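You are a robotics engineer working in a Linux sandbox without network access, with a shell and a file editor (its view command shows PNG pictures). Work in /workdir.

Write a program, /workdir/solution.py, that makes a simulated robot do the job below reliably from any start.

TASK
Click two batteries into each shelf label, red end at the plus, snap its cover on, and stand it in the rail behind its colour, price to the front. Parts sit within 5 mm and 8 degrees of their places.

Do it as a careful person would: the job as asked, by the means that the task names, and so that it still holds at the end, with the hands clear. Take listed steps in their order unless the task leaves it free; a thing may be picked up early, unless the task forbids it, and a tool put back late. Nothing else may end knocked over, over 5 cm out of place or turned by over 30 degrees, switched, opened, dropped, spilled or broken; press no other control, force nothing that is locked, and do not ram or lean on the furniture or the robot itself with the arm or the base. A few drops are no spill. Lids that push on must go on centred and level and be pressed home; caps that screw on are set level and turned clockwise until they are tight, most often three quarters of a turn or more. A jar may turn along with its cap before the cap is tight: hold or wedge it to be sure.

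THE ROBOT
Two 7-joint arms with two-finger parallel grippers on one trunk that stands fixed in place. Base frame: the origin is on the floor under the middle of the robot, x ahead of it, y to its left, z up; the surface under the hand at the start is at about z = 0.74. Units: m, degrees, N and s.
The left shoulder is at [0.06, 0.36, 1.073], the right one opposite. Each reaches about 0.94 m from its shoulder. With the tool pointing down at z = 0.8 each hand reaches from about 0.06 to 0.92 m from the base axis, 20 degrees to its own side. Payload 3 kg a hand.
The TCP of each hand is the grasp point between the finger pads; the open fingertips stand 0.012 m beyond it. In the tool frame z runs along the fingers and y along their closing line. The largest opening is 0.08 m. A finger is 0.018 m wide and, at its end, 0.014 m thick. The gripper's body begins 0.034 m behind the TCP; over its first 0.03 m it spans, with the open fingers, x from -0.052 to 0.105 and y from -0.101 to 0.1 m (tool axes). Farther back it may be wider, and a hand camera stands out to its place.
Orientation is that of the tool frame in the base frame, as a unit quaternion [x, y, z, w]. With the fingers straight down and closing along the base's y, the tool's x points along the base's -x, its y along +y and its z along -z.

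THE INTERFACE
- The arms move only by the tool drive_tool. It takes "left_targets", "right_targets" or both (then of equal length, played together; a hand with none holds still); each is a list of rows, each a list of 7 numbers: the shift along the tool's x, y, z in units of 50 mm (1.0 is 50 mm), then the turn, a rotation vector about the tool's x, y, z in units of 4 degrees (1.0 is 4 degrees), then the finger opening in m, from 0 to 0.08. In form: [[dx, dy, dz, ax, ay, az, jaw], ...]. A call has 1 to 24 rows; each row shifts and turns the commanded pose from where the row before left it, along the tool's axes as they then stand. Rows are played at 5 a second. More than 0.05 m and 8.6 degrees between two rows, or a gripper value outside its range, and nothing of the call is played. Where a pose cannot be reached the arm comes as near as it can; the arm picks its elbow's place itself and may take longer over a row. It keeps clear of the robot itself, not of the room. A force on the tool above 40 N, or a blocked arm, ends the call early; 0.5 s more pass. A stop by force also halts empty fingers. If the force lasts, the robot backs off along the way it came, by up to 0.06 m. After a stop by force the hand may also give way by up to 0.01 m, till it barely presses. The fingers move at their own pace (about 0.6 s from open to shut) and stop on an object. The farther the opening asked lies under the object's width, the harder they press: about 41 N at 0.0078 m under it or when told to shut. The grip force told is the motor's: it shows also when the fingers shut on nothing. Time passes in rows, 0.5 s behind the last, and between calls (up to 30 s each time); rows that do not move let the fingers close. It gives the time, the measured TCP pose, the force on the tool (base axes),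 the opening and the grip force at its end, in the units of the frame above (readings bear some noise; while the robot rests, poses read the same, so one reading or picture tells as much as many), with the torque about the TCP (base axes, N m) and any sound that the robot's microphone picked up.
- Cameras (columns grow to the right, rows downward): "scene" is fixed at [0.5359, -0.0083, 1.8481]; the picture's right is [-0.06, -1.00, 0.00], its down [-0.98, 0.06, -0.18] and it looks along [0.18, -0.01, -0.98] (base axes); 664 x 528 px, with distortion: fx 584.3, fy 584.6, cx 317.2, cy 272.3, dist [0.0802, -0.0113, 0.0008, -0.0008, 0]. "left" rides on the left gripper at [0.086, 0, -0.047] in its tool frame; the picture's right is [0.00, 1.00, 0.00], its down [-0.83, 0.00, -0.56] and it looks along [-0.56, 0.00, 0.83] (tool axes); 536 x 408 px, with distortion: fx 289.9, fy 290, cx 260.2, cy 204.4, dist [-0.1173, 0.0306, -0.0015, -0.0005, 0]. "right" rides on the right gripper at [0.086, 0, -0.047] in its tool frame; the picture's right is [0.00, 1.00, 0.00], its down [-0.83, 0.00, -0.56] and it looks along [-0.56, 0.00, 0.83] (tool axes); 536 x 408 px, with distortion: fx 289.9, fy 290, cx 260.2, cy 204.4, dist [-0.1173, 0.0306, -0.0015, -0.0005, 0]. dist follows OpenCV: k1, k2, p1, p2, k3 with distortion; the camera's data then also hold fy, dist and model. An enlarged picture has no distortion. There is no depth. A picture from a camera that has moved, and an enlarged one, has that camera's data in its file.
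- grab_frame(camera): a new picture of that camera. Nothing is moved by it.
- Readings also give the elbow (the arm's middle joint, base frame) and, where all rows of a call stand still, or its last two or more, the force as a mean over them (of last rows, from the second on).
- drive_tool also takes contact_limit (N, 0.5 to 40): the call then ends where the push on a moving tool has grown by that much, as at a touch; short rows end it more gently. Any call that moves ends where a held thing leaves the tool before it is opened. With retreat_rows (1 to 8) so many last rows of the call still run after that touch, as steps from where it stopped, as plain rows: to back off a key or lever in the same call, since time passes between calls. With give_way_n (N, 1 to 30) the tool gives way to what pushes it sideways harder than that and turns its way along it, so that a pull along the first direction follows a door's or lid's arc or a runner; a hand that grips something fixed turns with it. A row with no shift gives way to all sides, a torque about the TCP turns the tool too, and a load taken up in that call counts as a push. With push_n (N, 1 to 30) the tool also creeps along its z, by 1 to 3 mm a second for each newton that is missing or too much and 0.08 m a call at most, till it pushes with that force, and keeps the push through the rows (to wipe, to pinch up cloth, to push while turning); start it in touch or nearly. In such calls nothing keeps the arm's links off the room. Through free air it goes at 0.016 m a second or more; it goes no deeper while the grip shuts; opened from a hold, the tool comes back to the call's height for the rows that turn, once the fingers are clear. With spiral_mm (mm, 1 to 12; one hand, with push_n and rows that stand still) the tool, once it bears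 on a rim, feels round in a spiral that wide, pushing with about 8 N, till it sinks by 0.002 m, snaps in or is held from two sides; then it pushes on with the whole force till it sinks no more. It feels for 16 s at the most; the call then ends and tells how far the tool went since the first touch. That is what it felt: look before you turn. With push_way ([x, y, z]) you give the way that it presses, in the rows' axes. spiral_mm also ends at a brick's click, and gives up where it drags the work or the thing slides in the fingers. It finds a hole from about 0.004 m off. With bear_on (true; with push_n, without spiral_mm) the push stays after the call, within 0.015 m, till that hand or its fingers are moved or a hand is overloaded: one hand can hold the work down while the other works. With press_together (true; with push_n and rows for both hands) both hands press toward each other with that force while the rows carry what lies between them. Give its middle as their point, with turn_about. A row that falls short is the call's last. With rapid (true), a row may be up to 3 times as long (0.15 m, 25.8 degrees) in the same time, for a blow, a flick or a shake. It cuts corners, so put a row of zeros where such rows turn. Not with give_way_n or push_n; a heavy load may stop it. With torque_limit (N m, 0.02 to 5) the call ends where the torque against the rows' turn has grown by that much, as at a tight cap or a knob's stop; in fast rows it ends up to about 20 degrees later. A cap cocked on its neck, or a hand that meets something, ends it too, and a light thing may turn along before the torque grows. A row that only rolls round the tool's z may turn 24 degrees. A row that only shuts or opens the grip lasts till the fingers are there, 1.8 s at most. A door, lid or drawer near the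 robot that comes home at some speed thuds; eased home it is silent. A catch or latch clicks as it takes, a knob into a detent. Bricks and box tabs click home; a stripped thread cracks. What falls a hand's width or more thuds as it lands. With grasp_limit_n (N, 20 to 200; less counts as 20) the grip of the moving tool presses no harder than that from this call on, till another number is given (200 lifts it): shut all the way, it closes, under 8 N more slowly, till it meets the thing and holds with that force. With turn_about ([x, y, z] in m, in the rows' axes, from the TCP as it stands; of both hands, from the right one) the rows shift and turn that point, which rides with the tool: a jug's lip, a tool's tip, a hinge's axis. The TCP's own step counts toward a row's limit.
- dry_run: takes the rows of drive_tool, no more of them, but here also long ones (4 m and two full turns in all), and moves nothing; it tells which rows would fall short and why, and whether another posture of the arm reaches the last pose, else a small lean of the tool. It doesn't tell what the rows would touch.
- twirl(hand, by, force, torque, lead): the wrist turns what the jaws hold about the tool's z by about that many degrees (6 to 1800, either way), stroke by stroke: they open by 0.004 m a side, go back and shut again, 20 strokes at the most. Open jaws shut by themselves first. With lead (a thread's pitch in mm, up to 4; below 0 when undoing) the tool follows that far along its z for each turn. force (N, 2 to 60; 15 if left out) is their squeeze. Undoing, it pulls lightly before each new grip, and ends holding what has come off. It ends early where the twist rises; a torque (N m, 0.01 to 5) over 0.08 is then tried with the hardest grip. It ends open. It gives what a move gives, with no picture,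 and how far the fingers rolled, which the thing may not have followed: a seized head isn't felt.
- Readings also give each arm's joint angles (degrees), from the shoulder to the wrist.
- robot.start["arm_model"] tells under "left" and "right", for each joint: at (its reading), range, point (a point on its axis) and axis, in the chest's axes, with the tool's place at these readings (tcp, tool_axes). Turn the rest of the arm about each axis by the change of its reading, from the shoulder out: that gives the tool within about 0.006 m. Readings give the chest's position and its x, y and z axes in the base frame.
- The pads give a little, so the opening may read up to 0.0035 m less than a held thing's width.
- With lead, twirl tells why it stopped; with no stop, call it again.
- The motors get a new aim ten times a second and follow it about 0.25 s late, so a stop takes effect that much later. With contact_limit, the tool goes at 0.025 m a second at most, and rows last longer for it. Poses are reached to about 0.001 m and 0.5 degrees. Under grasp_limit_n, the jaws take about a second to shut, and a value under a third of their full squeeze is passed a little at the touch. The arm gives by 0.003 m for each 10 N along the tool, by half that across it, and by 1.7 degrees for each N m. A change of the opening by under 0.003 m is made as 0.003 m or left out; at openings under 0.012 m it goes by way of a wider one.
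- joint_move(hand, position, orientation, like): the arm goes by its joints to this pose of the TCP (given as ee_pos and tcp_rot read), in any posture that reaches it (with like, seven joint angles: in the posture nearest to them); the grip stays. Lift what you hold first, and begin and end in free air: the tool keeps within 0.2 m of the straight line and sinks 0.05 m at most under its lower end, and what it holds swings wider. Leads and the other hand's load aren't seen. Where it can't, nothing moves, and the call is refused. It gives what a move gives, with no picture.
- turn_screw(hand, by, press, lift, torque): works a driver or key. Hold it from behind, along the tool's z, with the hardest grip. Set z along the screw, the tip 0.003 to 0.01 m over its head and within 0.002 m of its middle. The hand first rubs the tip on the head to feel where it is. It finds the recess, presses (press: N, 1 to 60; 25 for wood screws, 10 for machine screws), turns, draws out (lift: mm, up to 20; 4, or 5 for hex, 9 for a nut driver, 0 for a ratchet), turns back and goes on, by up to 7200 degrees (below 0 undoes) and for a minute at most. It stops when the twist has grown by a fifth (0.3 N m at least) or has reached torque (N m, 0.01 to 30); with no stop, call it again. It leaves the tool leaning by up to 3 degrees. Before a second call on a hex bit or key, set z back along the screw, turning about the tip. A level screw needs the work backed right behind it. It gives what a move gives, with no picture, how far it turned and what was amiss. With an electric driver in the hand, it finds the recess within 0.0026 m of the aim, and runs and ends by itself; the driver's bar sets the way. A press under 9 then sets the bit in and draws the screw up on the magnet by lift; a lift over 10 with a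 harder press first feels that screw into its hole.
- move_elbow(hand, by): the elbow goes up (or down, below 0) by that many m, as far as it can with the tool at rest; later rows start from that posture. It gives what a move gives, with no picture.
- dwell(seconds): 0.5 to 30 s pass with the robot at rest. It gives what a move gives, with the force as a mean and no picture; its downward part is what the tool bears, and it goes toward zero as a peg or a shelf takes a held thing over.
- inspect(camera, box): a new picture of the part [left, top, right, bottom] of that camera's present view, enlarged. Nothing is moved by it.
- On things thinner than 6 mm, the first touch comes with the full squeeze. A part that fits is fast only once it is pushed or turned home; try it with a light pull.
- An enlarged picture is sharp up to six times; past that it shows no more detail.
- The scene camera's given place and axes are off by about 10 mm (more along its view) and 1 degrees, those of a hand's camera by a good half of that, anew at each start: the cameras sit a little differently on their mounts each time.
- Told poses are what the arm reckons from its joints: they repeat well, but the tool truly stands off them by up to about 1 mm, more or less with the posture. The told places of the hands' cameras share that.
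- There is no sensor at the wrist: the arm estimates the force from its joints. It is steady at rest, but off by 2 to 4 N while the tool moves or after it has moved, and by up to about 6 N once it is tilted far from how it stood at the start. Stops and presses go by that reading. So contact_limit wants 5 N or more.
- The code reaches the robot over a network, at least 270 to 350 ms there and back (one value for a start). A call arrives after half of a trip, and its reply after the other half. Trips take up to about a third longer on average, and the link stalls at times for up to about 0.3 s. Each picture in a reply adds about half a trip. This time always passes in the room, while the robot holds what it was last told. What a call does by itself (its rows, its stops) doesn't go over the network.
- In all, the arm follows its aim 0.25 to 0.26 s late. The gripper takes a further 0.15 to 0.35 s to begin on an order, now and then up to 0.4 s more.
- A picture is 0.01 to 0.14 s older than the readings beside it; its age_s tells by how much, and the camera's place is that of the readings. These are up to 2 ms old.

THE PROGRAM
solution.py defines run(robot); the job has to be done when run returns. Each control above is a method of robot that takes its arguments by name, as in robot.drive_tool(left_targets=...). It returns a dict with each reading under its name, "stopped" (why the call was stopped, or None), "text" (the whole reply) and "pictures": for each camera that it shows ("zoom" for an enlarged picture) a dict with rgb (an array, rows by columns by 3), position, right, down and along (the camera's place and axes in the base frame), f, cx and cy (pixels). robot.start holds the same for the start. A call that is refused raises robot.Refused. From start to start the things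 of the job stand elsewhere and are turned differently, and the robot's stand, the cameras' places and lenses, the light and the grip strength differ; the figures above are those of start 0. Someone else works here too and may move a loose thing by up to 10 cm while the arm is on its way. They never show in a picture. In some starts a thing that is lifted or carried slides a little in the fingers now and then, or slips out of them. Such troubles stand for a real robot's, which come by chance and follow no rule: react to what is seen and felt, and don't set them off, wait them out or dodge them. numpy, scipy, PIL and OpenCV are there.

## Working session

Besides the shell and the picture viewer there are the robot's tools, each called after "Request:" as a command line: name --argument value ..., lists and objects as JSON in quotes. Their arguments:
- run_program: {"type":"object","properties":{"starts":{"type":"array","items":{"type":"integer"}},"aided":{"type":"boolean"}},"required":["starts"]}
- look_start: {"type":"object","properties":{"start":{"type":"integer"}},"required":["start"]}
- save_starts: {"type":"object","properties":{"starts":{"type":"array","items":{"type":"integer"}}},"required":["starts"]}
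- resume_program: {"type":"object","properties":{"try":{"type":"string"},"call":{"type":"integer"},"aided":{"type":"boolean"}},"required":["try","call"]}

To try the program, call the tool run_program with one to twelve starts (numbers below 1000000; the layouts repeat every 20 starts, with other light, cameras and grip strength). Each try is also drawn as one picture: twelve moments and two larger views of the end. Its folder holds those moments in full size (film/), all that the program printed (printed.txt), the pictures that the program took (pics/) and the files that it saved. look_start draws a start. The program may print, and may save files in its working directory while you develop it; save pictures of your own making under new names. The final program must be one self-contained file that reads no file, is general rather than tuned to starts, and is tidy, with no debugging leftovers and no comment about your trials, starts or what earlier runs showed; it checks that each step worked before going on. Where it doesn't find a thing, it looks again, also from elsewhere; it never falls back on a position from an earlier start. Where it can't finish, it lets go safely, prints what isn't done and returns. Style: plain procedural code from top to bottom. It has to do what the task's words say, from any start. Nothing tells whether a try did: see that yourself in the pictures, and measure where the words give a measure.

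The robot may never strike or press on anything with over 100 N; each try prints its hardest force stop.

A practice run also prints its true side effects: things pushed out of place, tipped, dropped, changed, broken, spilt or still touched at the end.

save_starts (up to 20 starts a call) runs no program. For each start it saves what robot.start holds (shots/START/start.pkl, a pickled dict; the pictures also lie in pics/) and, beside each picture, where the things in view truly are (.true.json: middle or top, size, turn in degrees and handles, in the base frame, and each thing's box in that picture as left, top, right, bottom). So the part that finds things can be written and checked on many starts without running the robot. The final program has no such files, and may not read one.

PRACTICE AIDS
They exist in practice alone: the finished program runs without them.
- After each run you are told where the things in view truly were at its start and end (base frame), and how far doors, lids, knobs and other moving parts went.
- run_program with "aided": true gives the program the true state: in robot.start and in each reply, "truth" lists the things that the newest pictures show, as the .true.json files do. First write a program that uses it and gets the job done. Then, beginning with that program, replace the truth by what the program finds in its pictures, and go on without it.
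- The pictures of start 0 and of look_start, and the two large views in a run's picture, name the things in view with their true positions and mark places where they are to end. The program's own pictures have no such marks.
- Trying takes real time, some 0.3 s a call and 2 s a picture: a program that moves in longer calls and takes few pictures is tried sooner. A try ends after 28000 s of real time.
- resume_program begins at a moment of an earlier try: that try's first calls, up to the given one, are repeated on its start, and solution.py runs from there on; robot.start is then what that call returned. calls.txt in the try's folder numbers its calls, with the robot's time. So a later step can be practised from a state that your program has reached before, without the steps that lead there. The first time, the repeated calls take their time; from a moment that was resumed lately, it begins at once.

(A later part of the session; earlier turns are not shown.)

```bash
cd /workdir; cat dev/src/50_steps.py
```

```text
# ------------------------------------------------------------------ handling

def fit_for(hand, pose, opening, others):
    """How well a hand can work at a pose, by reach and room, up to 1; below 0 it cannot."""
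    body = moved(finger_boxes(opening) + palm_boxes(), pose)
    ground = [box(*S.board, (0, S.board_top - 0.001)), level_with(-BOARD_THICKNESS - 0.001)]
    return min(1.0, ease(hand, pose), clearance(body, others) / 0.005, clearance(body, ground) / 0.003)


def best_way(things, seats, hands, grasps=None):
    """The hand and grasp that best take one of these things to one of these seats."""
    best = Record(score=-np.inf, margin=-np.inf)
    for thing in things:
        others = obstacles(thing)
        for hand, grasp in product(hands, sorted(grasps or thing.grasps, key=lambda each: each.cost)):
            goal = thing.pose @ grasp.pose
            cost = grasp.cost + norm(goal[:3, 3] - hand.shoulder) + gap(thing.pose, seats[0])
            cost += 0.7 * sum(alike(goal, earlier, 0.004, 10) for earlier in S.failed)
            if goal[2, 2] > -0.5 or 2 - cost < best.score:
                continue
            taking = fit_for(hand, goal, grasp.width + GAPE, others)
            for seat in seats if taking > 0 else ():
                end = seat @ grasp.pose
                placing = fit_for(hand, end, grasp.width + RELEASE, others)
                spins = [bearing(hand, pose)[1] for pose in (hand.pose, goal, end)]
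                score = (taking + placing - cost - np.abs(np.diff(spins)).sum() / 3000
                         - np.degrees(norm(bearing(hand, end)[0])) / 60)
                if placing > 0 and score > best.score:
                    best = Record(score=score, margin=min(taking, placing), hand=hand, thing=thing,
                                  grasp=grasp, seat=seat)
    return best if best.margin > 0 else None


def viewpoint(hand, goal):
    """From here the camera sees what lies at a goal, past the fingers and what they hold."""
    height, ahead = (0.03, 0.035) if hand.load else (0.055, 0.025)
    return frame(z=height) @ goal @ frame(-ahead)


def pick_up(way, seats, hands, grasps=None):
    """Look at a thing closely and take it; returns the way as it then is best."""
    for _ in range(3):
        hand, thing, S.aim = way.hand, way.thing, way.thing.pose @ way.grasp.pose
        hand.opening = way.grasp.width + GAPE
        examine(hand, thing, viewpoint(hand, S.aim))
        way = best_way([thing], seats, hands, grasps)
        if way is None:
            raise Setback(f"no hand can take the {thing.name}")
        if way.hand is hand and alike(S.aim, thing.pose @ way.grasp.pose, 0.02, 25):
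            break
    else:
        raise Setback(f"the {thing.name} does not stay in one place")
    S.aim, thing.origin = thing.pose @ way.grasp.pose, thing.pose
    take(hand, thing, way.grasp, (0, 0, -1))
    if thing.kind == "battery" and nearest_rest(thing, thing.pose) is thing.rests[0] and not perched(thing):
        S.cradles += moved([box((-0.012, 0.012), (-0.009, 0.009), (-CRADLE_AXIS, -0.0065))], thing.pose)
    move(hand, frame(z=0.02) @ hand.pose, stride=0.008)
    return way


def take(hand, thing, grasp, way):
    hand.opening = grasp.width + GAPE
    if feel_to(hand, thing.pose @ grasp.pose, way) > 0.002:
        raise Setback(f"the fingers met something on the way to the {thing.name}")
    grip(hand, 0.0)
    if hand.width > grasp.width + 0.002:      # the tips may have caught on what the thing lies in
        grip(hand, grasp.width + GAPE)
        move(hand, frame(*-0.002 * np.array(way)) @ hand.pose, rest=True)
        grip(hand, 0.0)
    if not grasp.width - 0.004 < hand.width < grasp.width + 0.002:
        grip(hand, grasp.width + GAPE)
        raise Setback(f"the fingers did not close on the {thing.name}")
    hand.load, hand.hold, hand.span = thing, inv(grasp.pose), grasp.width


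def outline(thing):
    """The model for a thing that is off the board."""
    return cover_model() if thing.kind == "cover" else thing.model


def check_load(hand, view):
    """Measure how the held thing sits between the fingers.

    A battery is seen almost end on, so only small slides of it can be measured.
    """
    thing = hand.load
    model = placed(outline(thing), hand.hold)
    pose, share = fit(view, model, view.tool, (0.003, 0.0003, 0.001), (0.3, 3, 0.3))
    if share < 0.8 and thing.kind != "battery":
        slid = surest(fit(view, model, view.tool @ frame(x, pitch=pitch),
                          (0.004, 0.0003, 0.003), (0.3, 6, 0.3))
                      for x in (-0.006, 0, 0.006) for pitch in (-10, 0, 10))
        pose, share = slid if slid[1] > max(0.7, share + 0.1) else (pose, share)
    if share > 0.4 and (alike(pose, view.tool, 0.0015, 2) or share > agreement(view, model, view.tool) + 0.1):
        hand.hold = inv(view.tool) @ pose @ hand.hold
    thing.pose = view.tool @ hand.hold


def let_go(hand):
    hand.load.pose = hand.pose @ hand.hold
    hand.load = None
    grip(hand, hand.span + RELEASE)


def set_down(hand, seat):
    """Lower the held thing to just over its seat, and let it go there."""
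    thing, S.aim = hand.load, frame(z=0.0006) @ seat @ inv(hand.hold)
    if ease(hand, S.aim) < -0.2 or feel_to(hand, S.aim) > 0.003:
        raise Setback(f"the {thing.name} cannot be set down")
    let_go(hand)
    thing.pose = seat
    move(hand, frame(z=0.016) @ hand.pose, stride=0.006)


def press_home(hand, home, way_in):
    """Press with shut fingers towards their pose at home, harder each time, until there is a snap.

    Tells whether the part is home; one with a long way in may also have been there already.
    """
    hand.opening, S.snapped = 0.0, False
    move(hand, raised(home, 0.06), frame(z=way_in + 0.003) @ home, rest=True)
    unloaded = hand.push
    drive(hand, [frame(z=-0.004) @ home], 0.0012)
    for _ in range(7):
        if S.snapped or hand.push - unloaded > 30:
            break
        drive(hand, [frame(z=hand.pose[2, 3] - home[2, 3] - 0.0022) @ home], 0.0012)
    left_over = hand.pose[2, 3] - home[2, 3]
    drive(hand, [frame(z=0.02) @ hand.pose], 0.008)
    return S.snapped or -0.003 < left_over < way_in - 0.0045


def pass_on(label, giver, taker, grasp):
    """One hand holds a label tipped in the air, and the other takes it from there."""
    meeting = frame(min(label.origin[0, 3], label.tag.pose[0, 3] - 0.13),
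                    np.clip(label.origin[1, 3], -0.3, 0.1), S.board_top + 0.11, yaw=90, pitch=55)
    travel(giver, meeting @ inv(giver.hold))
    label.pose = giver.pose @ giver.hold
    taker.opening = 0.08
    travel(taker, meeting @ grasp.pose @ frame(z=-0.06))
    view = past(look(taker, label), moved(finger_boxes(giver.width), giver.pose))
    label.pose, share = surest(
        fit(view, label.model, label.pose @ frame(pitch=pitch), (0.005,) * 3, (3, 5, 3), 0.006)
        for pitch in (0, -10, 10))
    if share < 0.4:
        raise Setback(f"the {label.name} is not in the {giver.name} hand as it should be")
    take(taker, label, grasp, (label.pose @ grasp.pose)[:3, 2])
    giver.load = None
    grip(giver, PLATE[1] + 2 * GAPE)
    drive(giver, [giver.pose @ frame(z=-0.08)], 0.02)
    park(giver)


def back_grasp():
    """How the left hand holds a covered label."""
    return Record(pose=pointing(0.003, 0, 0.0172, 180), width=PLATE[1], cost=0.0)


def head_grasp(label, lean=None):
    """How the right hand holds a label for the rail; it leans more the farther it has to reach."""
    distance = norm(standing_pose(label)[:2, 3] - S.right.shoulder[:2])
    lean = lean or np.interp(distance, (0.72, 0.77, 0.81, 0.87), (12, 15, 22, 33))
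    return Record(pose=frame(-0.029, 0, 0.005, pitch=-90) @ pointing(lean=lean), width=PLATE[1], cost=0.0)


def recover():
    """Lift the hands, put back what they still hold, and take them out of the way."""
    for hand in S.hands:
        if hand.load:
            drive(hand, [frame(z=0.025) @ hand.pose], 0.01)
        elif not hand.parked:
            drive(hand, [hand.pose @ frame(z=-0.05)], 0.015)
    check_grips()
    if S.right.load and (S.right.load.origin @ inv(S.right.hold))[2, 2] > -0.5:
        pass_on(S.right.load, S.right, S.left, back_grasp())
    for hand in sorted(S.hands, key=lambda each: each.load is not None):
        if hand.load:
            goal = frame(z=0.001) @ hand.load.origin @ inv(hand.hold)
            travel(hand, frame(z=0.025) @ goal)
            feel_to(hand, goal)
            let_go(hand)
            move(hand, frame(z=0.016) @ hand.pose, stride=0.006)
        park(hand)


# ---------------------------------------------------------------- laying out

def for_the_rail(label, place):
    """The hand and grasp with which a covered label at this place starts for the rail."""
    return (S.right, head_grasp(label, 45)) if face_up(place) else (S.left, back_grasp())


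def comfort(thing, place, others):
    """How well a thing at this place suits its next step; below 0 it does not."""
    if thing.kind == "label" and thing.covered:
        hand, grasp = for_the_rail(thing, place)
        ends = [place, standing_pose(thing)] if face_up(place) else [place]
        return min(fit_for(hand, end @ grasp.pose, grasp.width + GAPE, others) for end in ends) - 0.2
    zone = [box((-0.060, 0.045), (-0.052, 0.052), (0.002, 0.045)),
            box((-0.125, 0.110), (-0.108, 0.108), (0.045, 0.1))]
    margins = [clearance(moved(zone, place), others) / 0.01, inside_board(place) / 0.03 - 1.7,
               1.9 - sum(gap(place, aim) < 0.035 for aim in S.failed)]
    if thing.kind == "label":
        margins += [ease(S.right, place @ pointing(z=0.02))]
        margins += [ease(S.left, place @ pointing(z=0.02, spin=spin)) for spin in (90, 180, 270)]
        # With the bays pointing at the robot, a loose battery rolls along the board and not off it.
        margins += [10 * (abs(place[0, 1]) - 0.8)]
    return min(margins)


def lay_out(thing, avoided=()):
    """Lay a thing at a free place near by that suits its next step; tells whether that was possible."""
    others = obstacles(thing) + list(avoided)
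    rest = lowest_rest(thing, thing.pose)
    yaws = (90, 60, 120) if thing.kind == "label" and rest is not FACE_UP else (0, 30, 150, 180)
    places = [(frame(x, y, S.board_top, yaw) @ rest, yaws.index(yaw))
              for x in np.arange(S.board[0, 0] + 0.06, S.board[0].mean(), 0.02)
              for y in np.arange(S.board[1].mean() - 0.22, S.board[1].mean() + 0.22, 0.02) for yaw in yaws]
    rated = [(comfort(thing, place, others), place, rank) for place, rank in places
             if inside_board(place) > 0.05 and clearance(moved(thing.model.boxes, place), others) > 0.01]
    rated.sort(key=lambda each: gap(each[1], thing.pose) + 0.15 * each[2] - min(each[0], 1.5))
    for place in [place for suits, place, _ in rated if suits > 0.2][:40]:
        way = best_way([thing], [place], S.hands)
        if way and way.margin > 0.15:
            way = pick_up(way, [place], S.hands)
            travel(way.hand, viewpoint(way.hand, place @ way.grasp.pose))
            check_load(way.hand, look(way.hand, thing))
            set_down(way.hand, place)
            return True
    return False


def slide_clear(thing):
    """Slide a thing that no hand can take towards free room, with the fingertips on its top."""
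    others, points = obstacles(thing), carry(thing.pose, thing.model.edges["point"])

    def room(shift):
        return sum(min(0.03, clearance(moved(bulk(thing), frame(*shift * part)), others),
                       inside_board(frame(*shift * part) @ thing.pose)) for part in (0.3, 0.6, 1))

    if abs(thing.pose[2, 2]) < 0.5:       # it stands on an edge, and is laid over this way
        yaws = heading(thing.pose[:3, 2]) + np.array([0, 180])
    else:
        yaws = np.arange(0, 360, 90) + 30 * S.variation
    shift = frame(*max((0.04 * frame(yaw=yaw)[:3, 0] for yaw in yaws), key=room))
    top = points[points[:, 2] > points[:, 2].max() - 0.004]
    tips = frame(*top[:, :2].mean(axis=0), top[:, 2].max())
    ways = [(hand, tips @ pointing(spin=spin, lean=lean) @ frame(z=-FINGERTIP))
            for lean in (0, 20) for hand in S.hands for spin in range(0, 360, 30)]
    margins = [min(fit_for(hand, each, 0, others) for each in (pose, shift @ pose)) for hand, pose in ways]
    if max(margins) > 0:
        hand, pose = ways[np.argmax(margins)]
        make_room_for(hand)
        hand.opening = 0.0
        travel(hand, frame(z=0.03) @ pose)
        feel_to(hand, frame(z=0.001) @ pose)
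        drive(hand, [hand.pose], rest=True, push_n=5)
        drive(hand, [shift @ hand.pose], 0.004, push_n=5)
        move(hand, frame(z=0.02) @ hand.pose, stride=0.008)
    raise Setback(f"no hand could take the {thing.name} where it lay")


def perched(thing):
    """Whether a thing lies on another one, rather than on the board or in its cradle."""
    height = thing.pose[2, 3] - ground_at(thing.pose) - nearest_rest(thing, thing.pose)[2, 3]
    others = [each for other in known_things() if other is not thing for each in bulk(other)]
    return abs(height) > 0.001 or clearance(moved(bulk(thing), frame(z=-0.01)), others) < -0.001


# ------------------------------------------------------------------- the job

def sockets(label):
    """The places for a label's next part, each with the poses in which a part lies ready over it."""
    if len(label.filled) < 2:
        return [Record(parts=S.batteries, filled=label.filled + [bay], covered=False,
                       top=PLATE[2] + 2 * BATTERY_RADIUS, way_in=BATTERY_REST,
                       seats=[battery_seat(bay) @ frame(z=BATTERY_REST, roll=roll) for roll in (0, 12, -12)])
                for bay in (0, 1) if bay not in label.filled]
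    if not label.covered:
        return [Record(parts=S.covers, filled=label.filled, covered=True,
                       top=PLATE[2] + COVER[2], way_in=COVER_REST,
                       seats=[cover_seat() @ frame(z=COVER_REST, yaw=yaw) for yaw in (0, 180)])]
    return []


def squarely_over(pose, label, socket, play):
    """Whether a part at this pose lies over a socket, the right way round."""
    offsets = [inv(label.pose @ seat) @ pose for seat in socket.seats]
    return any(gap(offset, frame()) < play and offset[2, 3] < 0.003 and abs(heading(offset[:3, 0])) < 5
               for offset in offsets)


def bring_part(label, socket):
    """Lay one of the loose parts over a socket; returns the way it was carried."""
    if not socket.parts:
        raise Setback("a part is not in sight")
    seats = [label.pose @ seat for seat in socket.seats]
    way = best_way(socket.parts, seats, S.hands)
    if way is None and any(lay_out(part) for part in socket.parts):
        way = best_way(socket.parts, seats, S.hands)
    if way is None:
        slide_clear(socket.parts[0])
    way = pick_up(way, seats, S.hands)
    hand, seat = way.hand, inv(label.pose) @ way.seat
    travel(hand, viewpoint(hand, way.seat @ way.grasp.pose))
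    view = look(hand, way.thing, label)
    check_load(hand, view)
    sight(view, label)
    set_down(hand, label.pose @ seat)
    return way


def press_in(hand, above, part, label, socket):
    """Look from above at a part that lies over its socket, press it home, and look again."""
    S.aim = part.pose
    socket.parts.remove(part)
    label.model = joined([label.model, placed(outline(part), socket.seats[0])])
    view = examine(hand, label, above)
    seat = label.pose @ socket.seats[0]
    for depth in (0, socket.way_in):
        pose, share = fit(view, outline(part), frame(z=-depth) @ seat, (0.005, 0.005, 0.001), (0.5, 3, 5), 0.005)
        if share > 0.3 and (share < FOUND or squarely_over(pose, label, socket, 0.0025)):
            break
    else:
        raise Setback(f"the {part.name} does not lie squarely over its seat")
    S.aim = pointing(*seat[:2, 3], label.pose[2, 3] + socket.top + FINGERTIP, bearing(hand, hand.pose)[1])
    if not press_home(hand, S.aim, socket.way_in):
        raise Setback(f"the {part.name} did not snap in")
    equip(label, socket.filled, socket.covered)
    hand.opening = 0.08
    check_parts(examine(hand, label, viewpoint(hand, S.aim)), label)


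def tidy_up():
    """Press home what lies ready over its socket, and lift off what else lies on something."""
    look_closer()
    for label in S.labels:
        for socket in sockets(label) if label.pose is not None else ():
            for part in socket.parts:
                if squarely_over(part.pose, label, socket, 0.005) and gap(part.pose, S.failed[-1]) > 0.004:
                    press_in(*overlook(part), part, label, socket)
                    return tidy_up()
    things = sorted(filter(perched, loose_things()), key=lambda thing: -bulk(thing)[0][0][2, 3])
    for thing in things:
        if not lay_out(thing, grown(bulk(thing), 0.02)):
            slide_clear(thing)
    if things:
        survey()
        look_closer()


def choose_label():
    """The label to work on next, laid out for the work if need be."""
    labels = [label for label in S.labels if not label.done and label.pose is not None]
    if not labels:
        raise Setback("a label is not in sight")
    labels.sort(key=lambda label: (-len(label.filled) - label.covered, -label.pose[1, 3]))
    for label in labels:
        level = abs(label.pose[2, 2]) > 0.995
        if level and comfort(label, label.pose, obstacles(label)) >= 0 or lay_out(label):
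            return label
    slide_clear(labels[0])


def take_by_the_head(label):
    """Get a label into the right hand; one that lies on its face is lifted and passed by the left."""
    hand, grasp = for_the_rail(label, label.pose)
    way = best_way([label], [label.pose], [hand], [grasp])
    if way is None:
        raise Setback(f"no hand can take the {label.name}")
    pick_up(way, [label.pose], [hand], [grasp])
    S.popped = False
    if hand is S.left:
        pass_on(label, S.left, S.right, head_grasp(label))
    if S.popped:
        raise Setback(f"a part has come off the {label.name}")


def stand_in_rail(label):
    """Bring a label over its pocket from in front, look at both, and lower it in."""
    hand, tag = S.right, label.tag
    goal = standing_pose(label) @ inv(hand.hold)
    travel(hand, frame(*-0.11 * tag.pose[:2, 0], 0.02) @ goal)
    travel(hand, frame(z=0.028) @ goal)
    view = look(hand, label, tag)
    check_load(hand, view)
    sight(view, tag)
    goal = frame(z=0.001) @ standing_pose(label) @ inv(hand.hold)
    if feel_to(hand, goal, distance=0.02) > 0.003:
        note(S.robot.drive_tool(right_targets=[[0, 0, 0, 0, 0, 0, hand.opening]] * 2,
                                push_n=6, spiral_mm=3, push_way=(-hand.pose[2, :3]).tolist()))
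        check_grips()
    if hand.pose[2, 3] - goal[2, 3] > 0.003:
        raise Setback(f"the {label.name} does not go into its pocket")
    let_go(hand)
    move(hand, hand.pose @ frame(z=-0.03), stride=0.008)


def check_standing(label):
    """Look at a pocket from in front, and note whether its label stands in it."""
    hand, tag = S.right, label.tag
    label.pose, label.done, hand.opening = standing_pose(label), False, 0.08
    make_room_for(hand)
    travel(hand, label.pose @ head_grasp(label).pose @ frame(0.02, 0, -0.072))
    view = look(hand, label, tag)
    sight(view, tag)
    pose, share = surest(fit(past(view, bulk(tag)), label.model, guess, (0.003,) * 3, (2, 4, 2))
                         for guess in (standing_pose(label), standing_pose(label) @ frame(z=0.003, pitch=3)))
    if share < GLIMPSED or not alike(pose, standing_pose(label), 0.0045, 7):
        raise Setback(f"the {label.name} does not stand in the rail")
    label.done = True


def work():
    for label in S.labels:
        if label.covered and label.pose is None:
            check_standing(label)
    while not all(label.done for label in S.labels):
        label = choose_label()
        while sockets(label):
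            socket = sockets(label)[0]
            way = bring_part(label, socket)
            press_in(way.hand, viewpoint(way.hand, way.thing.pose @ way.grasp.pose), way.thing, label, socket)
        take_by_the_head(label)
        stand_in_rail(label)
        check_standing(label)
    for label in S.labels:
        check_standing(label)


def begin(robot):
    S.robot, S.snapped, S.popped = robot, False, False
    S.board, S.board_top, S.orders = None, TABLE_TOP + BOARD_THICKNESS, list(permutations(COLOURS))
    S.left, S.right = S.hands = [
        Record(name=name, side=side, shoulder=np.array([0.06, 0.36 * side, 1.073]), opening=0.08,
               load=None, parked=False, level=None, gains=None)
        for name, side in (("left", 1), ("right", -1))]
    S.labels = [new_label(colour) for colour in COLOURS]
    S.batteries, S.covers, S.cradles, S.failed, S.aim = [], [], [], [frame()], frame()
    note(robot.start)
    for hand in S.hands:
        hand.first_joints, hand.whole = hand.joints, plain_view(robot.start["pictures"][hand.name])
        hand.mount = inv(hand.pose) @ hand.whole.camera


def finish():
    """Leave the hands empty and clear; what cannot be put back is lowered to the board."""
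    try:
        recover()
    except (Setback, S.robot.Refused):
        for hand in S.hands:
            if hand.load:
                drive(hand, [frame(z=S.board_top - hand.pose[2, 3]) @ hand.pose], 0.005, contact_limit=6)
                let_go(hand)
            drive(hand, [raised(hand.pose, 0.2)], 0.015)


def run(robot):
    begin(robot)
    for round_number in range(ROUNDS):
        S.variation = (0, 1, -1)[round_number % 3]      # each round looks from other places
        try:
            if round_number:
                recover()
            survey()
            if round_number or (len(S.batteries), len(S.covers)) != (2 * len(COLOURS), len(COLOURS)):
                tidy_up()
            work()
            break
        except (Setback, robot.Refused) as setback:
            S.failed, S.aim = S.failed + [S.aim], frame()
            print(f"Looking again: {setback}.")
    finish()
    for label in S.labels:
        if not label.done:
            print(f"Not done: the {label.name} has {len(label.filled)} batteries and "
                  f"{'its' if label.covered else 'no'} cover, and does not stand in the rail.")
```

```bash
cd /workdir; cat dev/hooks.py dev/lg.sh dev/res.py dev/ed.py dev/lib.py dev/lib2.py; ls runs | tail -20
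```

```text
# ================================================================ DEV HOOKS
import warnings as _w; _w.simplefilter('ignore')
import pickle as _pk, time as _tm, traceback as _tb
np.set_printoptions(precision=1, suppress=True, linewidth=200)
_D = Record(n=0, truth=[], t=0, pic=None, calls=0, sounds=[], drops=0)
def _six(T): return np.r_[T[:3,3]*1000, Rotation.from_matrix(T[:3,:3]).as_euler('ZYX', degrees=True)]
_logf = open('log.txt', 'w')
def _log(*a):
    print('[%d %.0fs]' % (_D.calls, _D.t), *a, file=_logf, flush=True)
_rng = None
def _inject(r, kw):
    global _rng
    if _rng is None: _rng = np.random.default_rng(int(abs(r.start['right_ee_pos'][0] * 1e4 + r.start['pictures']['left']['rgb'].sum() % 1000)) + INJECT.get('seed', 0))
    for h in S.hands:
        rows = kw.get(h.name + '_targets')
        if not rows or not h.load or not getattr(_D, 'travelling', 0) or len(rows) < 5 or _D.drops >= INJECT.get('most', 0): continue
        kind = h.load.kind + ('-' + h.name if h.load.kind == 'label' and h.load.covered else '')
        if _rng.random() < INJECT.get(kind, 0):
            k = int(_rng.integers(1, min(len(rows) - 2, 21))); _D.drops += 1
            r.drive_tool(**{h.name + '_targets': rows[:k] + [x[:6] + [min(0.08, h.span + 0.014)] for x in rows[k:k + 3]]})
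            out = dict(r.drive_tool(**{h.name + '_targets': [[0] * 7]}, grasp_limit_n=20)); out['stopped'] = 'INJECTED'
            _log('!! INJECT', kind, 'row', k, 'of', len(rows), np.array(out[h.name + '_ee_pos']) * 1000); print('INJECT', kind)
            return out
class _Robot:
    def __init__(s, r): s._r = r; s.start = r.start; s.Refused = r.Refused
    def __getattr__(s, k):
        f = getattr(s._r, k)
        def g(**kw):
            r = (k == 'drive_tool' and _inject(s._r, kw)) or f(**kw); _D.calls += 1; _D.t = r.get('time', _D.t)
            if r.get('pictures'): _D.truth = r.get('truth', []); _D.pic = r['pictures']
            extra = [l[:260] for l in r['text'].split('\n') if l and not l.startswith(('left', 'right', 'chest', 'time', 'stops so'))]
            if k != 'grab_frame' and (extra or r.get('stopped') or k != 'drive_tool'): _log('  *', k, [x for x in kw if 'targets' in x], r.get('stopped'), extra)
            return r
        return g
_TN = {'battery': 'battery', 'cover': 'battery cover'}
def _vs(thing):
    if thing.pose is None: return 'none'
    name = _TN.get(thing.name, 'shelf label' if 'label' in thing.name else 'label rail')
    c = carry(thing.pose, (0, 0, 0.007 if thing.name == 'cover' else 0))
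    if name == 'shelf label': c = carry(thing.pose, (0, 0, 0.0075))
    if name == 'label rail': c = carry(thing.pose, (POCKET_X, {'pink': -0.095, 'yellow': 0, 'teal': 0.095}[thing.tone], 0.001))
    ts = [t for t in _D.truth if t['name'] == name]
    if not ts: return str(_six(thing.pose))
    t = min(ts, key=lambda t: norm(np.array(t['centre']) - c))
    return '%s err %s trueyaw %s tilt %s' % (_six(thing.pose), (c - t['centre']) * 1000, t['yaw'], t['tilt'])
def _wrap(name, after=None, before=None):
    f = globals()[name]
    def g(*a, **k):
        if before: before(*a, **k)
        r = f(*a, **k)
        if after: after(r, *a, **k)
        return r
    globals()[name] = g
def _look(view, hand, *a):
    _D.n += 1
    _pk.dump(dict(pic=list(_D.pic.values())[0], tool=view.tool, mount=hand.mount, gains=hand.gains, width=hand.width, truth=_D.truth, top=S.board_top, board=getattr(S, 'board', None),
                  hand=hand.name, call=_D.calls, hold=hand.hold if hand.load else None, things=[(t.name, t.pose) for t in known_things()]), open('v%03d.pkl' % _D.n, 'wb'))
    _log('look', _D.n, hand.name, 'q', hand.joints.round())
_wrap('look', _look)
_fits = []
_wrap('fit', lambda r, *a, **k: _fits.append(round(float(r[1]), 2)))
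_wrap('pick_up', lambda r, *a: _log('  way', r.hand.name, 'margin %.2f' % r.margin, 'grasp', _six(r.grasp.pose), 'seat', _six(r.seat)))
_wrap('sight', lambda r, v, t: _log('  sight', t.name, _vs(t), _fits[-5:]), lambda *a: _fits.clear())
_wrap('check_load', lambda r, h, v: _log('  load', h.load.name, 'change', _six(h.hold @ inv(_D.hold)), _vs(h.load), _fits[-4:], 'w', h.width), lambda h, v: (_fits.clear(), setattr(_D, 'hold', h.hold)))
_wrap('feel_to', lambda r, h, g, *a, **k: _log('  feel short %.1f' % (r * 1000), 'off', _six(inv(g) @ h.pose), 'F', h.push))
_wrap('take', lambda r, h, t, *a: _log('  closed', h.name, t.name, h.width))
_wrap('calibrate', lambda r, h, v: _log('calibrated', h.name, _six(h.mount), 'level %.1f' % (h.level * 1000), _fits[-15:]))
_wrap('read_scene', lambda r, v: _log('scene board', (S.board * 1000).round().tolist(), *['\n      %s %s' % (t.name, _six(t.pose)[:4]) for t in known_things()]) if all(h.level for h in S.hands) else _log('scene', len(known_things())))
_wrap('drive', lambda r, h, *a, **k: _log('     press z %.1f F %.1f' % (h.pose[2, 3] * 1000, h.push)) if getattr(_D, 'press', 0) else None)
_wrap('press_home', lambda r, *a: setattr(_D, 'press', 0), lambda *a: setattr(_D, 'press', 1))
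for _n in ('bring_part', 'take_by_the_head', 'lay_out', 'slide_clear', 'stand_in_rail', 'recover', 'survey', 'check_standing', 'look_closer'):
    _wrap(_n, None, lambda *a, _n=_n: _log('==', _n, getattr(a[0], 'name', '') if a else ''))
_wrap('fit', lambda r, *a, **k: setattr(_D, 'fit', r[0]))
_wrap('check_standing', lambda r, l: _log('  stands', _vs(l), 'rel', _six(inv(standing_pose(l)) @ _D.fit), _fits[-1:]))
_wrap('pass_on', None, lambda *a: _log('  pass', a[1].name, '->', a[2].name))
_wrap('take', None, lambda h, t, *a: _log('  take', _vs(t), _fits[-3:]) if S.left.load or S.right.load else None)
_wrap('travel', lambda r, *a: setattr(_D, 'travelling', 0), lambda *a: setattr(_D, 'travelling', 1))
_wrap('recover', None, lambda *a: setattr(_D, 'travelling', 0))
_wrap('press_home', None, lambda *a: _log('  seat', _six(inv(_D.pi[3].pose @ _D.pi[4].seats[0]) @ _D.fit), _fits[-1:]))
_wrap('press_in', None, lambda *a: (setattr(_D, 'pi', a), _log('== press_in', a[2].name, a[3].name)))
_wrap('grip', lambda r, h, o: _log('  closed to', h.width) if o == 0 else None)
_D.last = []
def _stop(*a):
    if len(_D.last) >= 5 and len(set(_D.last[-5:])) == 1: raise RuntimeError('looping')
_wrap('survey', None, _stop)
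_init = Setback.__init__
def _sb(s, *a):
    _init(s, *a); _log('!! SETBACK', *a, _fits[-6:]); _D.last += [a[0]] * (a[0] != 'the battery is not where it was')
Setback.__init__ = _sb
_run = run
def run(robot):
    t = _tm.process_time()
    try: _run(_Robot(robot))
    except Exception:
        _log(_tb.format_exc()); print(_tb.format_exc())
    print('calls', _D.calls, 'looks', _D.n, 'time', _D.t, 'cpu %.0f' % (_tm.process_time() - t))
#!/bin/sh
# lg.sh run from to : compact log between call numbers
awk -v a=${2:-0} -v b=${3:-99999} '/^\[[0-9]+ /{n=substr($1,2)+0} n>=a && n<=b' /workdir/runs/$1/log.txt | grep -v "inspect\|press z\|feel short -\?0\.\|  way \|closed" | sed 's/  */ /g; s/\[ /[/g; s/ \]/]/g; s/ q \[.*//' | cut -c1-${W:-170}
import sys,glob,re,json
for d in sorted(glob.glob('/workdir/runs/%03d_*'%int(sys.argv[1]))):
    print(d.split('/')[-1], open(d+'/printed.txt').read().strip().replace('\n',' | ')[:600])
def sub(p,*pairs):
    p='/workdir/dev/'+p; s=open(p).read()
    for a,b in zip(pairs[::2],pairs[1::2]):
        assert s.count(a)==1,(p,s.count(a),a); s=s.replace(a,b)
    open(p,'w').write(s)
def cut(p,start,end,new):
    p='/workdir/dev/'+p; s=open(p).read(); a=s.index(start); b=s.index(end,a+1) if end else len(s)
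    open(p,'w').write(s[:a]+new+s[b:])
import glob,sys,pickle,time
sys.path.insert(0,'/workdir/dev')
from mont import mont
for _f in sorted(glob.glob('/workdir/dev/src/*.py')): exec(compile(open(_f).read(),_f,'exec'))
np.set_printoptions(precision=2,suppress=True,linewidth=170)
def overlay(view,items,text=''):
    im=np.clip(255*(np.clip(view.rgb,0,255)/255)**0.8,0,255).astype(np.uint8)[:,:,::-1].copy()
    for model,pose in items:
        m=match_edges(view,model,pose,0.001)
        if m is None: continue
        ok=m.found&(np.abs(misfit(view,m,pose))<2.5)
        for p,o in zip(project(view,carry(pose,m.points)),ok):
            cv2.circle(im,(int(p[0]*16),int(p[1]*16)),20,(0,255,0) if o else (0,0,255),-1,cv2.LINE_AA,4)
    cv2.putText(im,text,(4,16),0,0.55,(0,255,255),1,cv2.LINE_AA)
    return im
def toneimg(view):
    pal=np.array([[200,120,255],[0,230,255],[200,200,0],[0,0,255],[255,60,0],[70,70,70],[90,90,90],[60,130,60]])
    return np.clip(view.tones@pal,0,255).astype(np.uint8)
def six(T): return np.r_[T[:3,3]*1000,Rotation.from_matrix(T[:3,:3]).as_euler('ZYX',degrees=True)]
def ld(run,n):
    import os
    d=glob.glob('/workdir/runs/%03d_*'%run)[0] if isinstance(run,int) else '/workdir/runs/%03d_start%d'%run; v=pickle.load(open(d+'/v%03d.pkl'%n,'rb')); S.board_top=v['top']; S.board=v['board']
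    view=make_view(v['pic'],v['tool']@v['mount'],v['gains'],grown(moved(finger_boxes(v['width']),v['tool']),0.0015))
    view.tool=v['tool']; view.d=v; view.things={}
    for k,p in v['things']: view.things.setdefault(k,p)
    return view
def crop(im,view,pts,pad=25,size=420):
    p=project(view,np.asarray(pts)); c=(p.min(0)+p.max(0))/2; r=(p.max(0)-p.min(0)).max()/2+pad
    M=np.array([[size/2/r,0,size/2-c[0]*size/2/r],[0,size/2/r,size/2-c[1]*size/2/r]])
    return cv2.warpAffine(im,M,(size,size),flags=cv2.INTER_CUBIC),M
def zoomed(view,items,text='',size=420):
    im=np.clip(255*(np.clip(view.d['pic']['rgb'],0,255)/255)**0.8,0,255).astype(np.uint8)[:,:,::-1].copy()
    im,M=crop(im,view,np.vstack([carry(p,m.edges['point']) for m,p in items]),12,size)
    for model,pose in items:
        m=match_edges(view,model,pose,0.001)
        if m is None: continue
        ok=m.found&(np.abs(misfit(view,m,pose))<2.5)
        for p,o in zip(project(view,carry(pose,m.points))@M[:,:2].T+M[:,2],ok):
            cv2.circle(im,(int(p[0]*16),int(p[1]*16)),18,(0,255,0) if o else (0,0,255),-1,cv2.LINE_AA,4)
    cv2.putText(im,text,(4,16),0,0.55,(0,255,255),1,cv2.LINE_AA)
    return im

def raw(view,text='',w=536):
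    im=np.clip(255*(np.clip(view.d['pic']['rgb'],0,255)/255)**0.8,0,255).astype(np.uint8)[:,:,::-1].copy()
    k=min(w/im.shape[1],w*408/536/im.shape[0]); im=cv2.resize(im,None,fx=k,fy=k,interpolation=cv2.INTER_AREA)
    out=np.zeros((int(w*408/536)+1,w+1,3),np.uint8); out[:im.shape[0],:im.shape[1]]=im
    cv2.putText(out,text,(4,16),0,0.55,(0,255,255),1,cv2.LINE_AA); return out
def grid(ims,cols,path='/workdir/m1.png'):
    h=max(i.shape[0] for i in ims); w=max(i.shape[1] for i in ims); rows=-(-len(ims)//cols)
    out=np.zeros((h*rows,w*cols,3),np.uint8)
    for k,i in enumerate(ims): out[k//cols*h:k//cols*h+i.shape[0],k%cols*w:k%cols*w+i.shape[1]]=i
    cv2.imwrite(path,out)
def show(run,ns,cols=3,w=420,path='/workdir/m1.png'):
    grid([raw(ld(run,n),str(n),w) for n in ns],cols,path)
exec(open('lib.py').read())
class R: pass
def init(s):
    r=R(); r.start=pickle.load(open('/workdir/shots/%d/start.pkl'%s,'rb')); begin(r)
def offline(run,ns,ref,state={},cal=True):
    init(run[1]%20); views=[]
    for n in ns:
        v=ld(run,n); v.hand=getattr(S,v.d['hand']); v.hand.mount=v.d['mount']; views.append(v)
    if cal:
        for n in range(ref,ref+30):
            v=ld(run,n); getattr(S,v.d['hand']).mount=v.d['mount']
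    else: S.board_top=0.748
    for v in views: v.camera=v.tool@v.hand.mount
    for l in S.labels:
        if l.tone in state: equip(l,*state[l.tone][:2]); l.done=state[l.tone][2]
    t=time.time(); find_board(views); read_scene(views)
    print(run,ns,'cal' if cal else 'raw','%.1fs'%(time.time()-t),S.orders[0] if len(S.orders)==1 else 'open','batt',len(S.batteries),'labels',[l.pose is not None for l in S.labels],'covers',[six(c.pose)[:4].round().tolist() for c in S.covers],'rail',six(S.labels[1].tag.pose)[:4])
import re
def prep(run,n,state={}):
    init(run[1]%20); v=ld(run,n)
    for l in S.labels:
        l.pose=v.things.get(l.name); l.tag.pose=v.things.get(l.tag.name)
        if l.tone in state: equip(l,*state[l.tone])
    return v
def test(v,t):
    t0=time.time(); g=six(t.pose)
    try: sight(v,t); print(g,'->',six(t.pose),'%.2f %.1fs'%(agreement(v,t.model,t.pose),time.time()-t0))
    except Setback as e: print(g,e)
    name={'battery':'battery','cover':'battery cover'}.get(t.kind,'shelf label')
    tr=min([x for x in v.d['truth'] if x['name']==name],key=lambda x:norm(np.array(x['centre'])-t.pose[:3,3])); print('   truth',tr['centre'],tr['yaw'],tr['tilt'])
def near(v,k,xy): return min([p for kk,p in v.d['things'] if kk==k],key=lambda p:norm(p[:2,3]-xy))
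022_start26
023_start26
024_start26
028_start20
028_start26
028_start27
028_start29
029_start26
030_start30
030_start31
030_start32
030_start33
030_start34
030_start35
031_start31
032_start31
033_start30
033_start33
033_start35
033_start36
```

```bash
cd /workdir; python3 - <<'E'
import json,glob,numpy as np
for s in range(100,120):
    f=glob.glob('shots/%d/pics/*scene.true.json'%s)
    if not f: continue
    T=json.load(open(f[0]))
    if isinstance(T,dict): 
        if s==100: print(T.keys())
        T=T.get('things',T)
    if s==100:
        for t in T: print(t)
    names={}
    for t in T: names.setdefault(t['name'],[]).append(t)
    print(s,[(n,v[0]['centre'],v[0]['yaw']) for n,v in names.items() if n not in('battery','battery cover','shelf label')])
E
```

```text
dict_keys(['time_s', 'things'])
{'name': 'shelf label', 'centre': [0.699, -0.201, 0.755], 'size': [0.059, 0.076, 0.015], 'yaw': 154.0, 'tilt': 0, 'foot_top_z': [0.748, 0.763], 'box': [412, 273, 448, 312]}
{'name': 'shelf label', 'centre': [0.7, 0.026, 0.755], 'size': [0.059, 0.076, 0.015], 'yaw': 81.0, 'tilt': 0, 'foot_top_z': [0.748, 0.763], 'box': [278, 314, 324, 369]}
{'name': 'shelf label', 'centre': [0.686, -0.1, 0.755], 'size': [0.059, 0.076, 0.015], 'yaw': 90.0, 'tilt': 0, 'foot_top_z': [0.748, 0.763], 'box': [354, 294, 406, 352]}
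{'name': 'battery', 'centre': [0.813, 0.26, 0.761], 'size': [0.044, 0.01, 0.011], 'yaw': -90.0, 'tilt': 11, 'foot_top_z': [0.755, 0.767], 'box': [116, 315, 147, 330]}
{'name': 'battery', 'centre': [0.813, 0.16, 0.761], 'size': [0.044, 0.01, 0.011], 'yaw': 90.0, 'tilt': 11, 'foot_top_z': [0.755, 0.767], 'box': [181, 294, 210, 309]}
{'name': 'battery cover', 'centre': [0.826, -0.377, 0.755], 'size': [0.059, 0.054, 0.014], 'yaw': 46.0, 'tilt': 0, 'foot_top_z': [0.748, 0.762], 'box': [486, 166, 533, 211]}
{'name': 'battery', 'centre': [0.733, 0.26, 0.761], 'size': [0.044, 0.01, 0.011], 'yaw': 90.0, 'tilt': 11, 'foot_top_z': [0.755, 0.767], 'box': [130, 363, 161, 379]}
{'name': 'battery', 'centre': [0.733, 0.16, 0.761], 'size': [0.044, 0.01, 0.011], 'yaw': -90.0, 'tilt': 11, 'foot_top_z': [0.755, 0.767], 'box': [194, 341, 224, 357]}
{'name': 'battery cover', 'centre': [0.733, -0.46, 0.755], 'size': [0.059, 0.054, 0.014], 'yaw': -90.0, 'tilt': 0, 'foot_top_z': [0.748, 0.762], 'box': [556, 201, 608, 244]}
{'name': 'battery', 'centre': [0.653, 0.26, 0.761], 'size': [0.044, 0.01, 0.011], 'yaw': -90.0, 'tilt': 11, 'foot_top_z': [0.755, 0.767], 'box': [143, 414, 175, 431]}
{'name': 'battery', 'centre': [0.653, 0.16, 0.761], 'size': [0.044, 0.01, 0.011], 'yaw': 90.0, 'tilt': 11, 'foot_top_z': [0.755, 0.767], 'box': [210, 391, 240, 407]}
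{'name': 'battery cover', 'centre': [0.643, -0.36, 0.755], 'size': [0.059, 0.054, 0.014], 'yaw': -90.0, 'tilt': 0, 'foot_top_z': [0.748, 0.762]}
{'name': 'green kit board', 'centre': [0.733, -0.1, 0.749], 'size': [0.86, 0.34, 0.018], 'yaw': -90.0, 'tilt': 0, 'foot_top_z': [0.74, 0.758], 'box': [74, 122, 668, 477]}
{'name': 'label rail', 'centre': [0.828, -0.1, 0.761], 'size': [0.3, 0.08, 0.027], 'yaw': -90.0, 'tilt': 0, 'foot_top_z': [0.748, 0.775], 'box': [252, 190, 445, 295]}
100 [('green kit board', [0.733, -0.1, 0.749], -90.0), ('label rail', [0.828, -0.1, 0.761], -90.0)]
101 [('green kit board', [0.633, -0.15, 0.749], -90.0), ('label rail', [0.728, -0.15, 0.761], -90.0)]
102 [('green kit board', [0.733, -0.05, 0.749], -90.0), ('label rail', [0.828, -0.05, 0.761], -90.0)]
103 [('green kit board', [0.633, -0.1, 0.749], -90.0), ('label rail', [0.728, -0.1, 0.761], -90.0)]
104 [('green kit board', [0.583, -0.15, 0.749], -90.0), ('label rail', [0.678, -0.15, 0.761], -90.0), ('shelf label leaflet', [0.905, -0.194, 0.873], -88.0)]
105 [('label rail', [0.728, -0.15, 0.761], -90.0), ('green kit board', [0.633, -0.15, 0.749], -90.0), ('shelf label leaflet', [0.962, -0.116, 0.873], -100.0)]
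106 [('green kit board', [0.633, -0.15, 0.749], -90.0), ('label rail', [0.728, -0.15, 0.761], -90.0)]
107 [('green kit board', [0.583, -0.15, 0.749], -90.0), ('label rail', [0.678, -0.15, 0.761], -90.0)]
108 [('label rail', [0.628, -0.1, 0.761], -90.0), ('green kit board', [0.533, -0.1, 0.749], -90.0), ('shelf label leaflet', [0.856, -0.01, 0.873], -81.0)]
109 [('green kit board', [0.683, -0.2, 0.749], -90.0), ('label rail', [0.778, -0.2, 0.761], -90.0)]
110 [('label rail', [0.728, -0.1, 0.761], -90.0), ('green kit board', [0.633, -0.1, 0.749], -90.0), ('shelf label leaflet', [0.959, -0.177, 0.873], -89.0)]
111 [('green kit board', [0.633, -0.25, 0.749], -90.0), ('label rail', [0.728, -0.25, 0.761], -90.0)]
112 [('green kit board', [0.733, -0.15, 0.749], -90.0), ('label rail', [0.828, -0.15, 0.761], -90.0)]
113 [('label rail', [0.678, -0.1, 0.761], -90.0), ('green kit board', [0.583, -0.1, 0.749], -90.0), ('shelf label leaflet', [0.921, -0.101, 0.873], -100.0)]
114 [('green kit board', [0.583, -0.05, 0.749], -90.0), ('label rail', [0.678, -0.05, 0.761], -90.0), ('shelf label leaflet', [0.903, -0.068, 0.873], -87.0)]
115 [('green kit board', [0.733, -0.1, 0.749], -90.0), ('label rail', [0.828, -0.1, 0.761], -90.0)]
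116 [('green kit board', [0.633, -0.15, 0.749], -90.0), ('label rail', [0.728, -0.15, 0.761], -90.0)]
117 [('green kit board', [0.583, -0.25, 0.749], -90.0), ('label rail', [0.678, -0.25, 0.761], -90.0)]
118 [('green kit board', [0.633, -0.2, 0.749], -90.0), ('label rail', [0.728, -0.2, 0.761], -90.0)]
119 [('green kit board', [0.733, -0.15, 0.749], -90.0), ('label rail', [0.828, -0.15, 0.761], -90.0)]
```

View /workdir/start0/pics/000_scene.png

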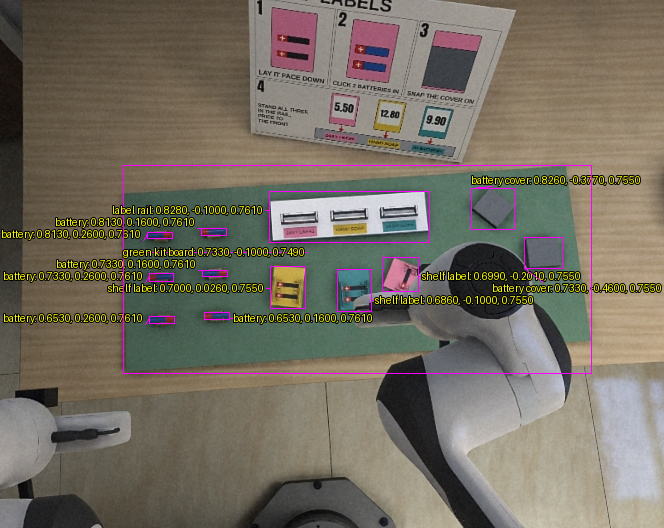

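```bash
cd /workdir; W=200 dev/lg.sh 033_start33 55 93 | grep -v "tag \[" | head -70; W=200 dev/lg.sh 033_start33 432 460 | grep -v "tag \["
```

```text
[56 128s] look 23 left
[56 128s] calibrated left [84.1 3.3 -43.2 89.6 -0.7 -34.4] level 748.9 [0.97, 0.97, 0.5, 0.98, 0.98, 0.54, 0.94, 0.94, 0.52, 0.99, 0.99, 0.53, 0.99, 0.99, 0.43]
[56 128s] scene board [[410.0, 755.0], [-535.0, 330.0]] 
 pink label [460. -204.8 748.3 0.3] 
 yellow label [536.8 8.4 748.3 -0.1] 
 teal label [534.8 -100.5 748.3 -0.3] 
 battery [583.7 258.9 761.5 90.] 
 battery [503.5 260.4 761.5 -90.2] 
 battery [503.7 158.2 761.5 89.5] 
 battery [664.3 260.2 761.5 -90.8] 
 battery [583.1 160.7 761.5 -89.9] 
 battery [663.4 159.3 761.5 89.1] 
 cover [565.3 -467.8 748.3 -83.2] 
 cover [662.8 -355.8 754.3 -94.] 
 cover [491.1 -360.6 748.3 -0.2]
[56 128s] == look_closer 
[59 156s] look 24 right
[59 156s] sight pink label [460.8 -204.3 748.3 0.4 0. 0.] err [-0.2 -0.3 0.8] trueyaw 90.0 tilt 0 [0.99, 0.99]
[61 158s] look 25 right
[61 158s] sight teal label [535.7 -100.2 748.3 -0. 0. 0.] err [-0.3 -0.2 0.8] trueyaw 90.0 tilt 0 [0.99, 0.99]
[64 166s] look 26 left
[64 166s] sight yellow label [536. 7.4 748.3 -0.3 -0. -0.] err [-0. -2.6 0.8] trueyaw 90.0 tilt 0 [0.99, 0.99]
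[67 173s] look 27 right
[67 173s] sight cover [566.2 -467.6 748.3 -83.3 0. -0.] err [-0.8 -0.6 0.3] trueyaw -173.0 tilt 0 [0.99, 0.99]
[69 176s] look 28 right
[69 176s] sight cover [491.8 -360.4 748.3 -0.1 0. 0.] err [-1.2 -0.4 0.3] trueyaw -90.0 tilt 0 [0.98, 0.94]
[71 178s] look 29 right
[71 178s] sight cover [662.1 -358.4 756.7 -91.1 -1.5 -4.4] err [-10.4 1.8 8.6] trueyaw -90.0 tilt 0 [0.88, 0.6]
[74 185s] look 30 left
[74 185s] sight battery [503.4 157.6 761.5 89.8 -0. 0.] err [0.4 -2.4 0.5] trueyaw 90.0 tilt 11 [0.51, 0.85, 0.83, 0.51, 0.51]
[76 188s] look 31 left
[76 188s] sight battery [663.8 157. 761.5 89.9 0. -0.] err [0.8 -3. 0.5] trueyaw 90.0 tilt 11 [0.88, 0.86]
[78 190s] look 32 left
[78 190s] sight battery [583.7 158.4 761.5 -90.1 0. 0.] err [0.7 -1.6 0.5] trueyaw -90.0 tilt 11 [0.91, 0.92]
[80 193s] look 33 left
[80 193s] sight battery [583.6 257.3 761.5 89.8 0. -0.] err [0.6 -2.7 0.5] trueyaw 90.0 tilt 11 [0.91, 0.88]
[82 195s] look 34 left
[82 195s] sight battery [664.3 258. 761.5 -90. 0. 0.] err [1.3 -2. 0.5] trueyaw -90.0 tilt 11 [0.89, 0.88]
[84 198s] look 35 left
[84 198s] sight battery [503.7 258.9 761.5 -90.2 0. 0.] err [0.7 -1.1 0.5] trueyaw -90.0 tilt 11 [0.89, 0.89]
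[84 198s] == lay_out cover
[84 198s] == slide_clear cover
[93 215s] !! SETBACK no hand could take the cover where it lay [0.89, 0.89]
[93 215s] == recover 
[433 942s] == take_by_the_head yellow label
[435 945s] look 130 right
[435 945s] sight yellow label [535. -0.1 770.3 -0.5 -0. 180.] err [0. -0.1 -0.2] trueyaw -90.0 tilt 180 [1.0, 1.0]
[441 954s] == stand_in_rail yellow label
[445 964s] look 131 right
[445 964s] load yellow label change [0. 0. 0. 0. 0. 0.] [669.9 -101.4 826.9 -36.3 89.8 -36.6] err [-0.6 -4.4 7.9] trueyaw 92.0 tilt 93 [0.32, 0.27, 0.15, 0.32] w 0.0601
[449 970s] * drive_tool ['right_targets'] stopped in row 3 (right hand): the force on the tool changed by as much as was asked; the commanded pose now lies on the row's line, as far along as the tool 
[449 970s] feel short 15.9 off [-11.4 -2.1 -11. 0.5 0.1 0.2] F -0.5
[450 987s] * drive_tool ['right_targets'] None ['the right tool went since the first touch: [-0.0014, -0.0019, -0.0006]']
[450 987s] !! SETBACK the yellow label does not go into its pocket [1.0, 1.0]
[450 987s] == recover 
[456 1001s] feel short 2.5 off [1.9 0.7 -1.5 0.2 0.4 -0.1] F 8.3
[460 1012s] == survey 
```

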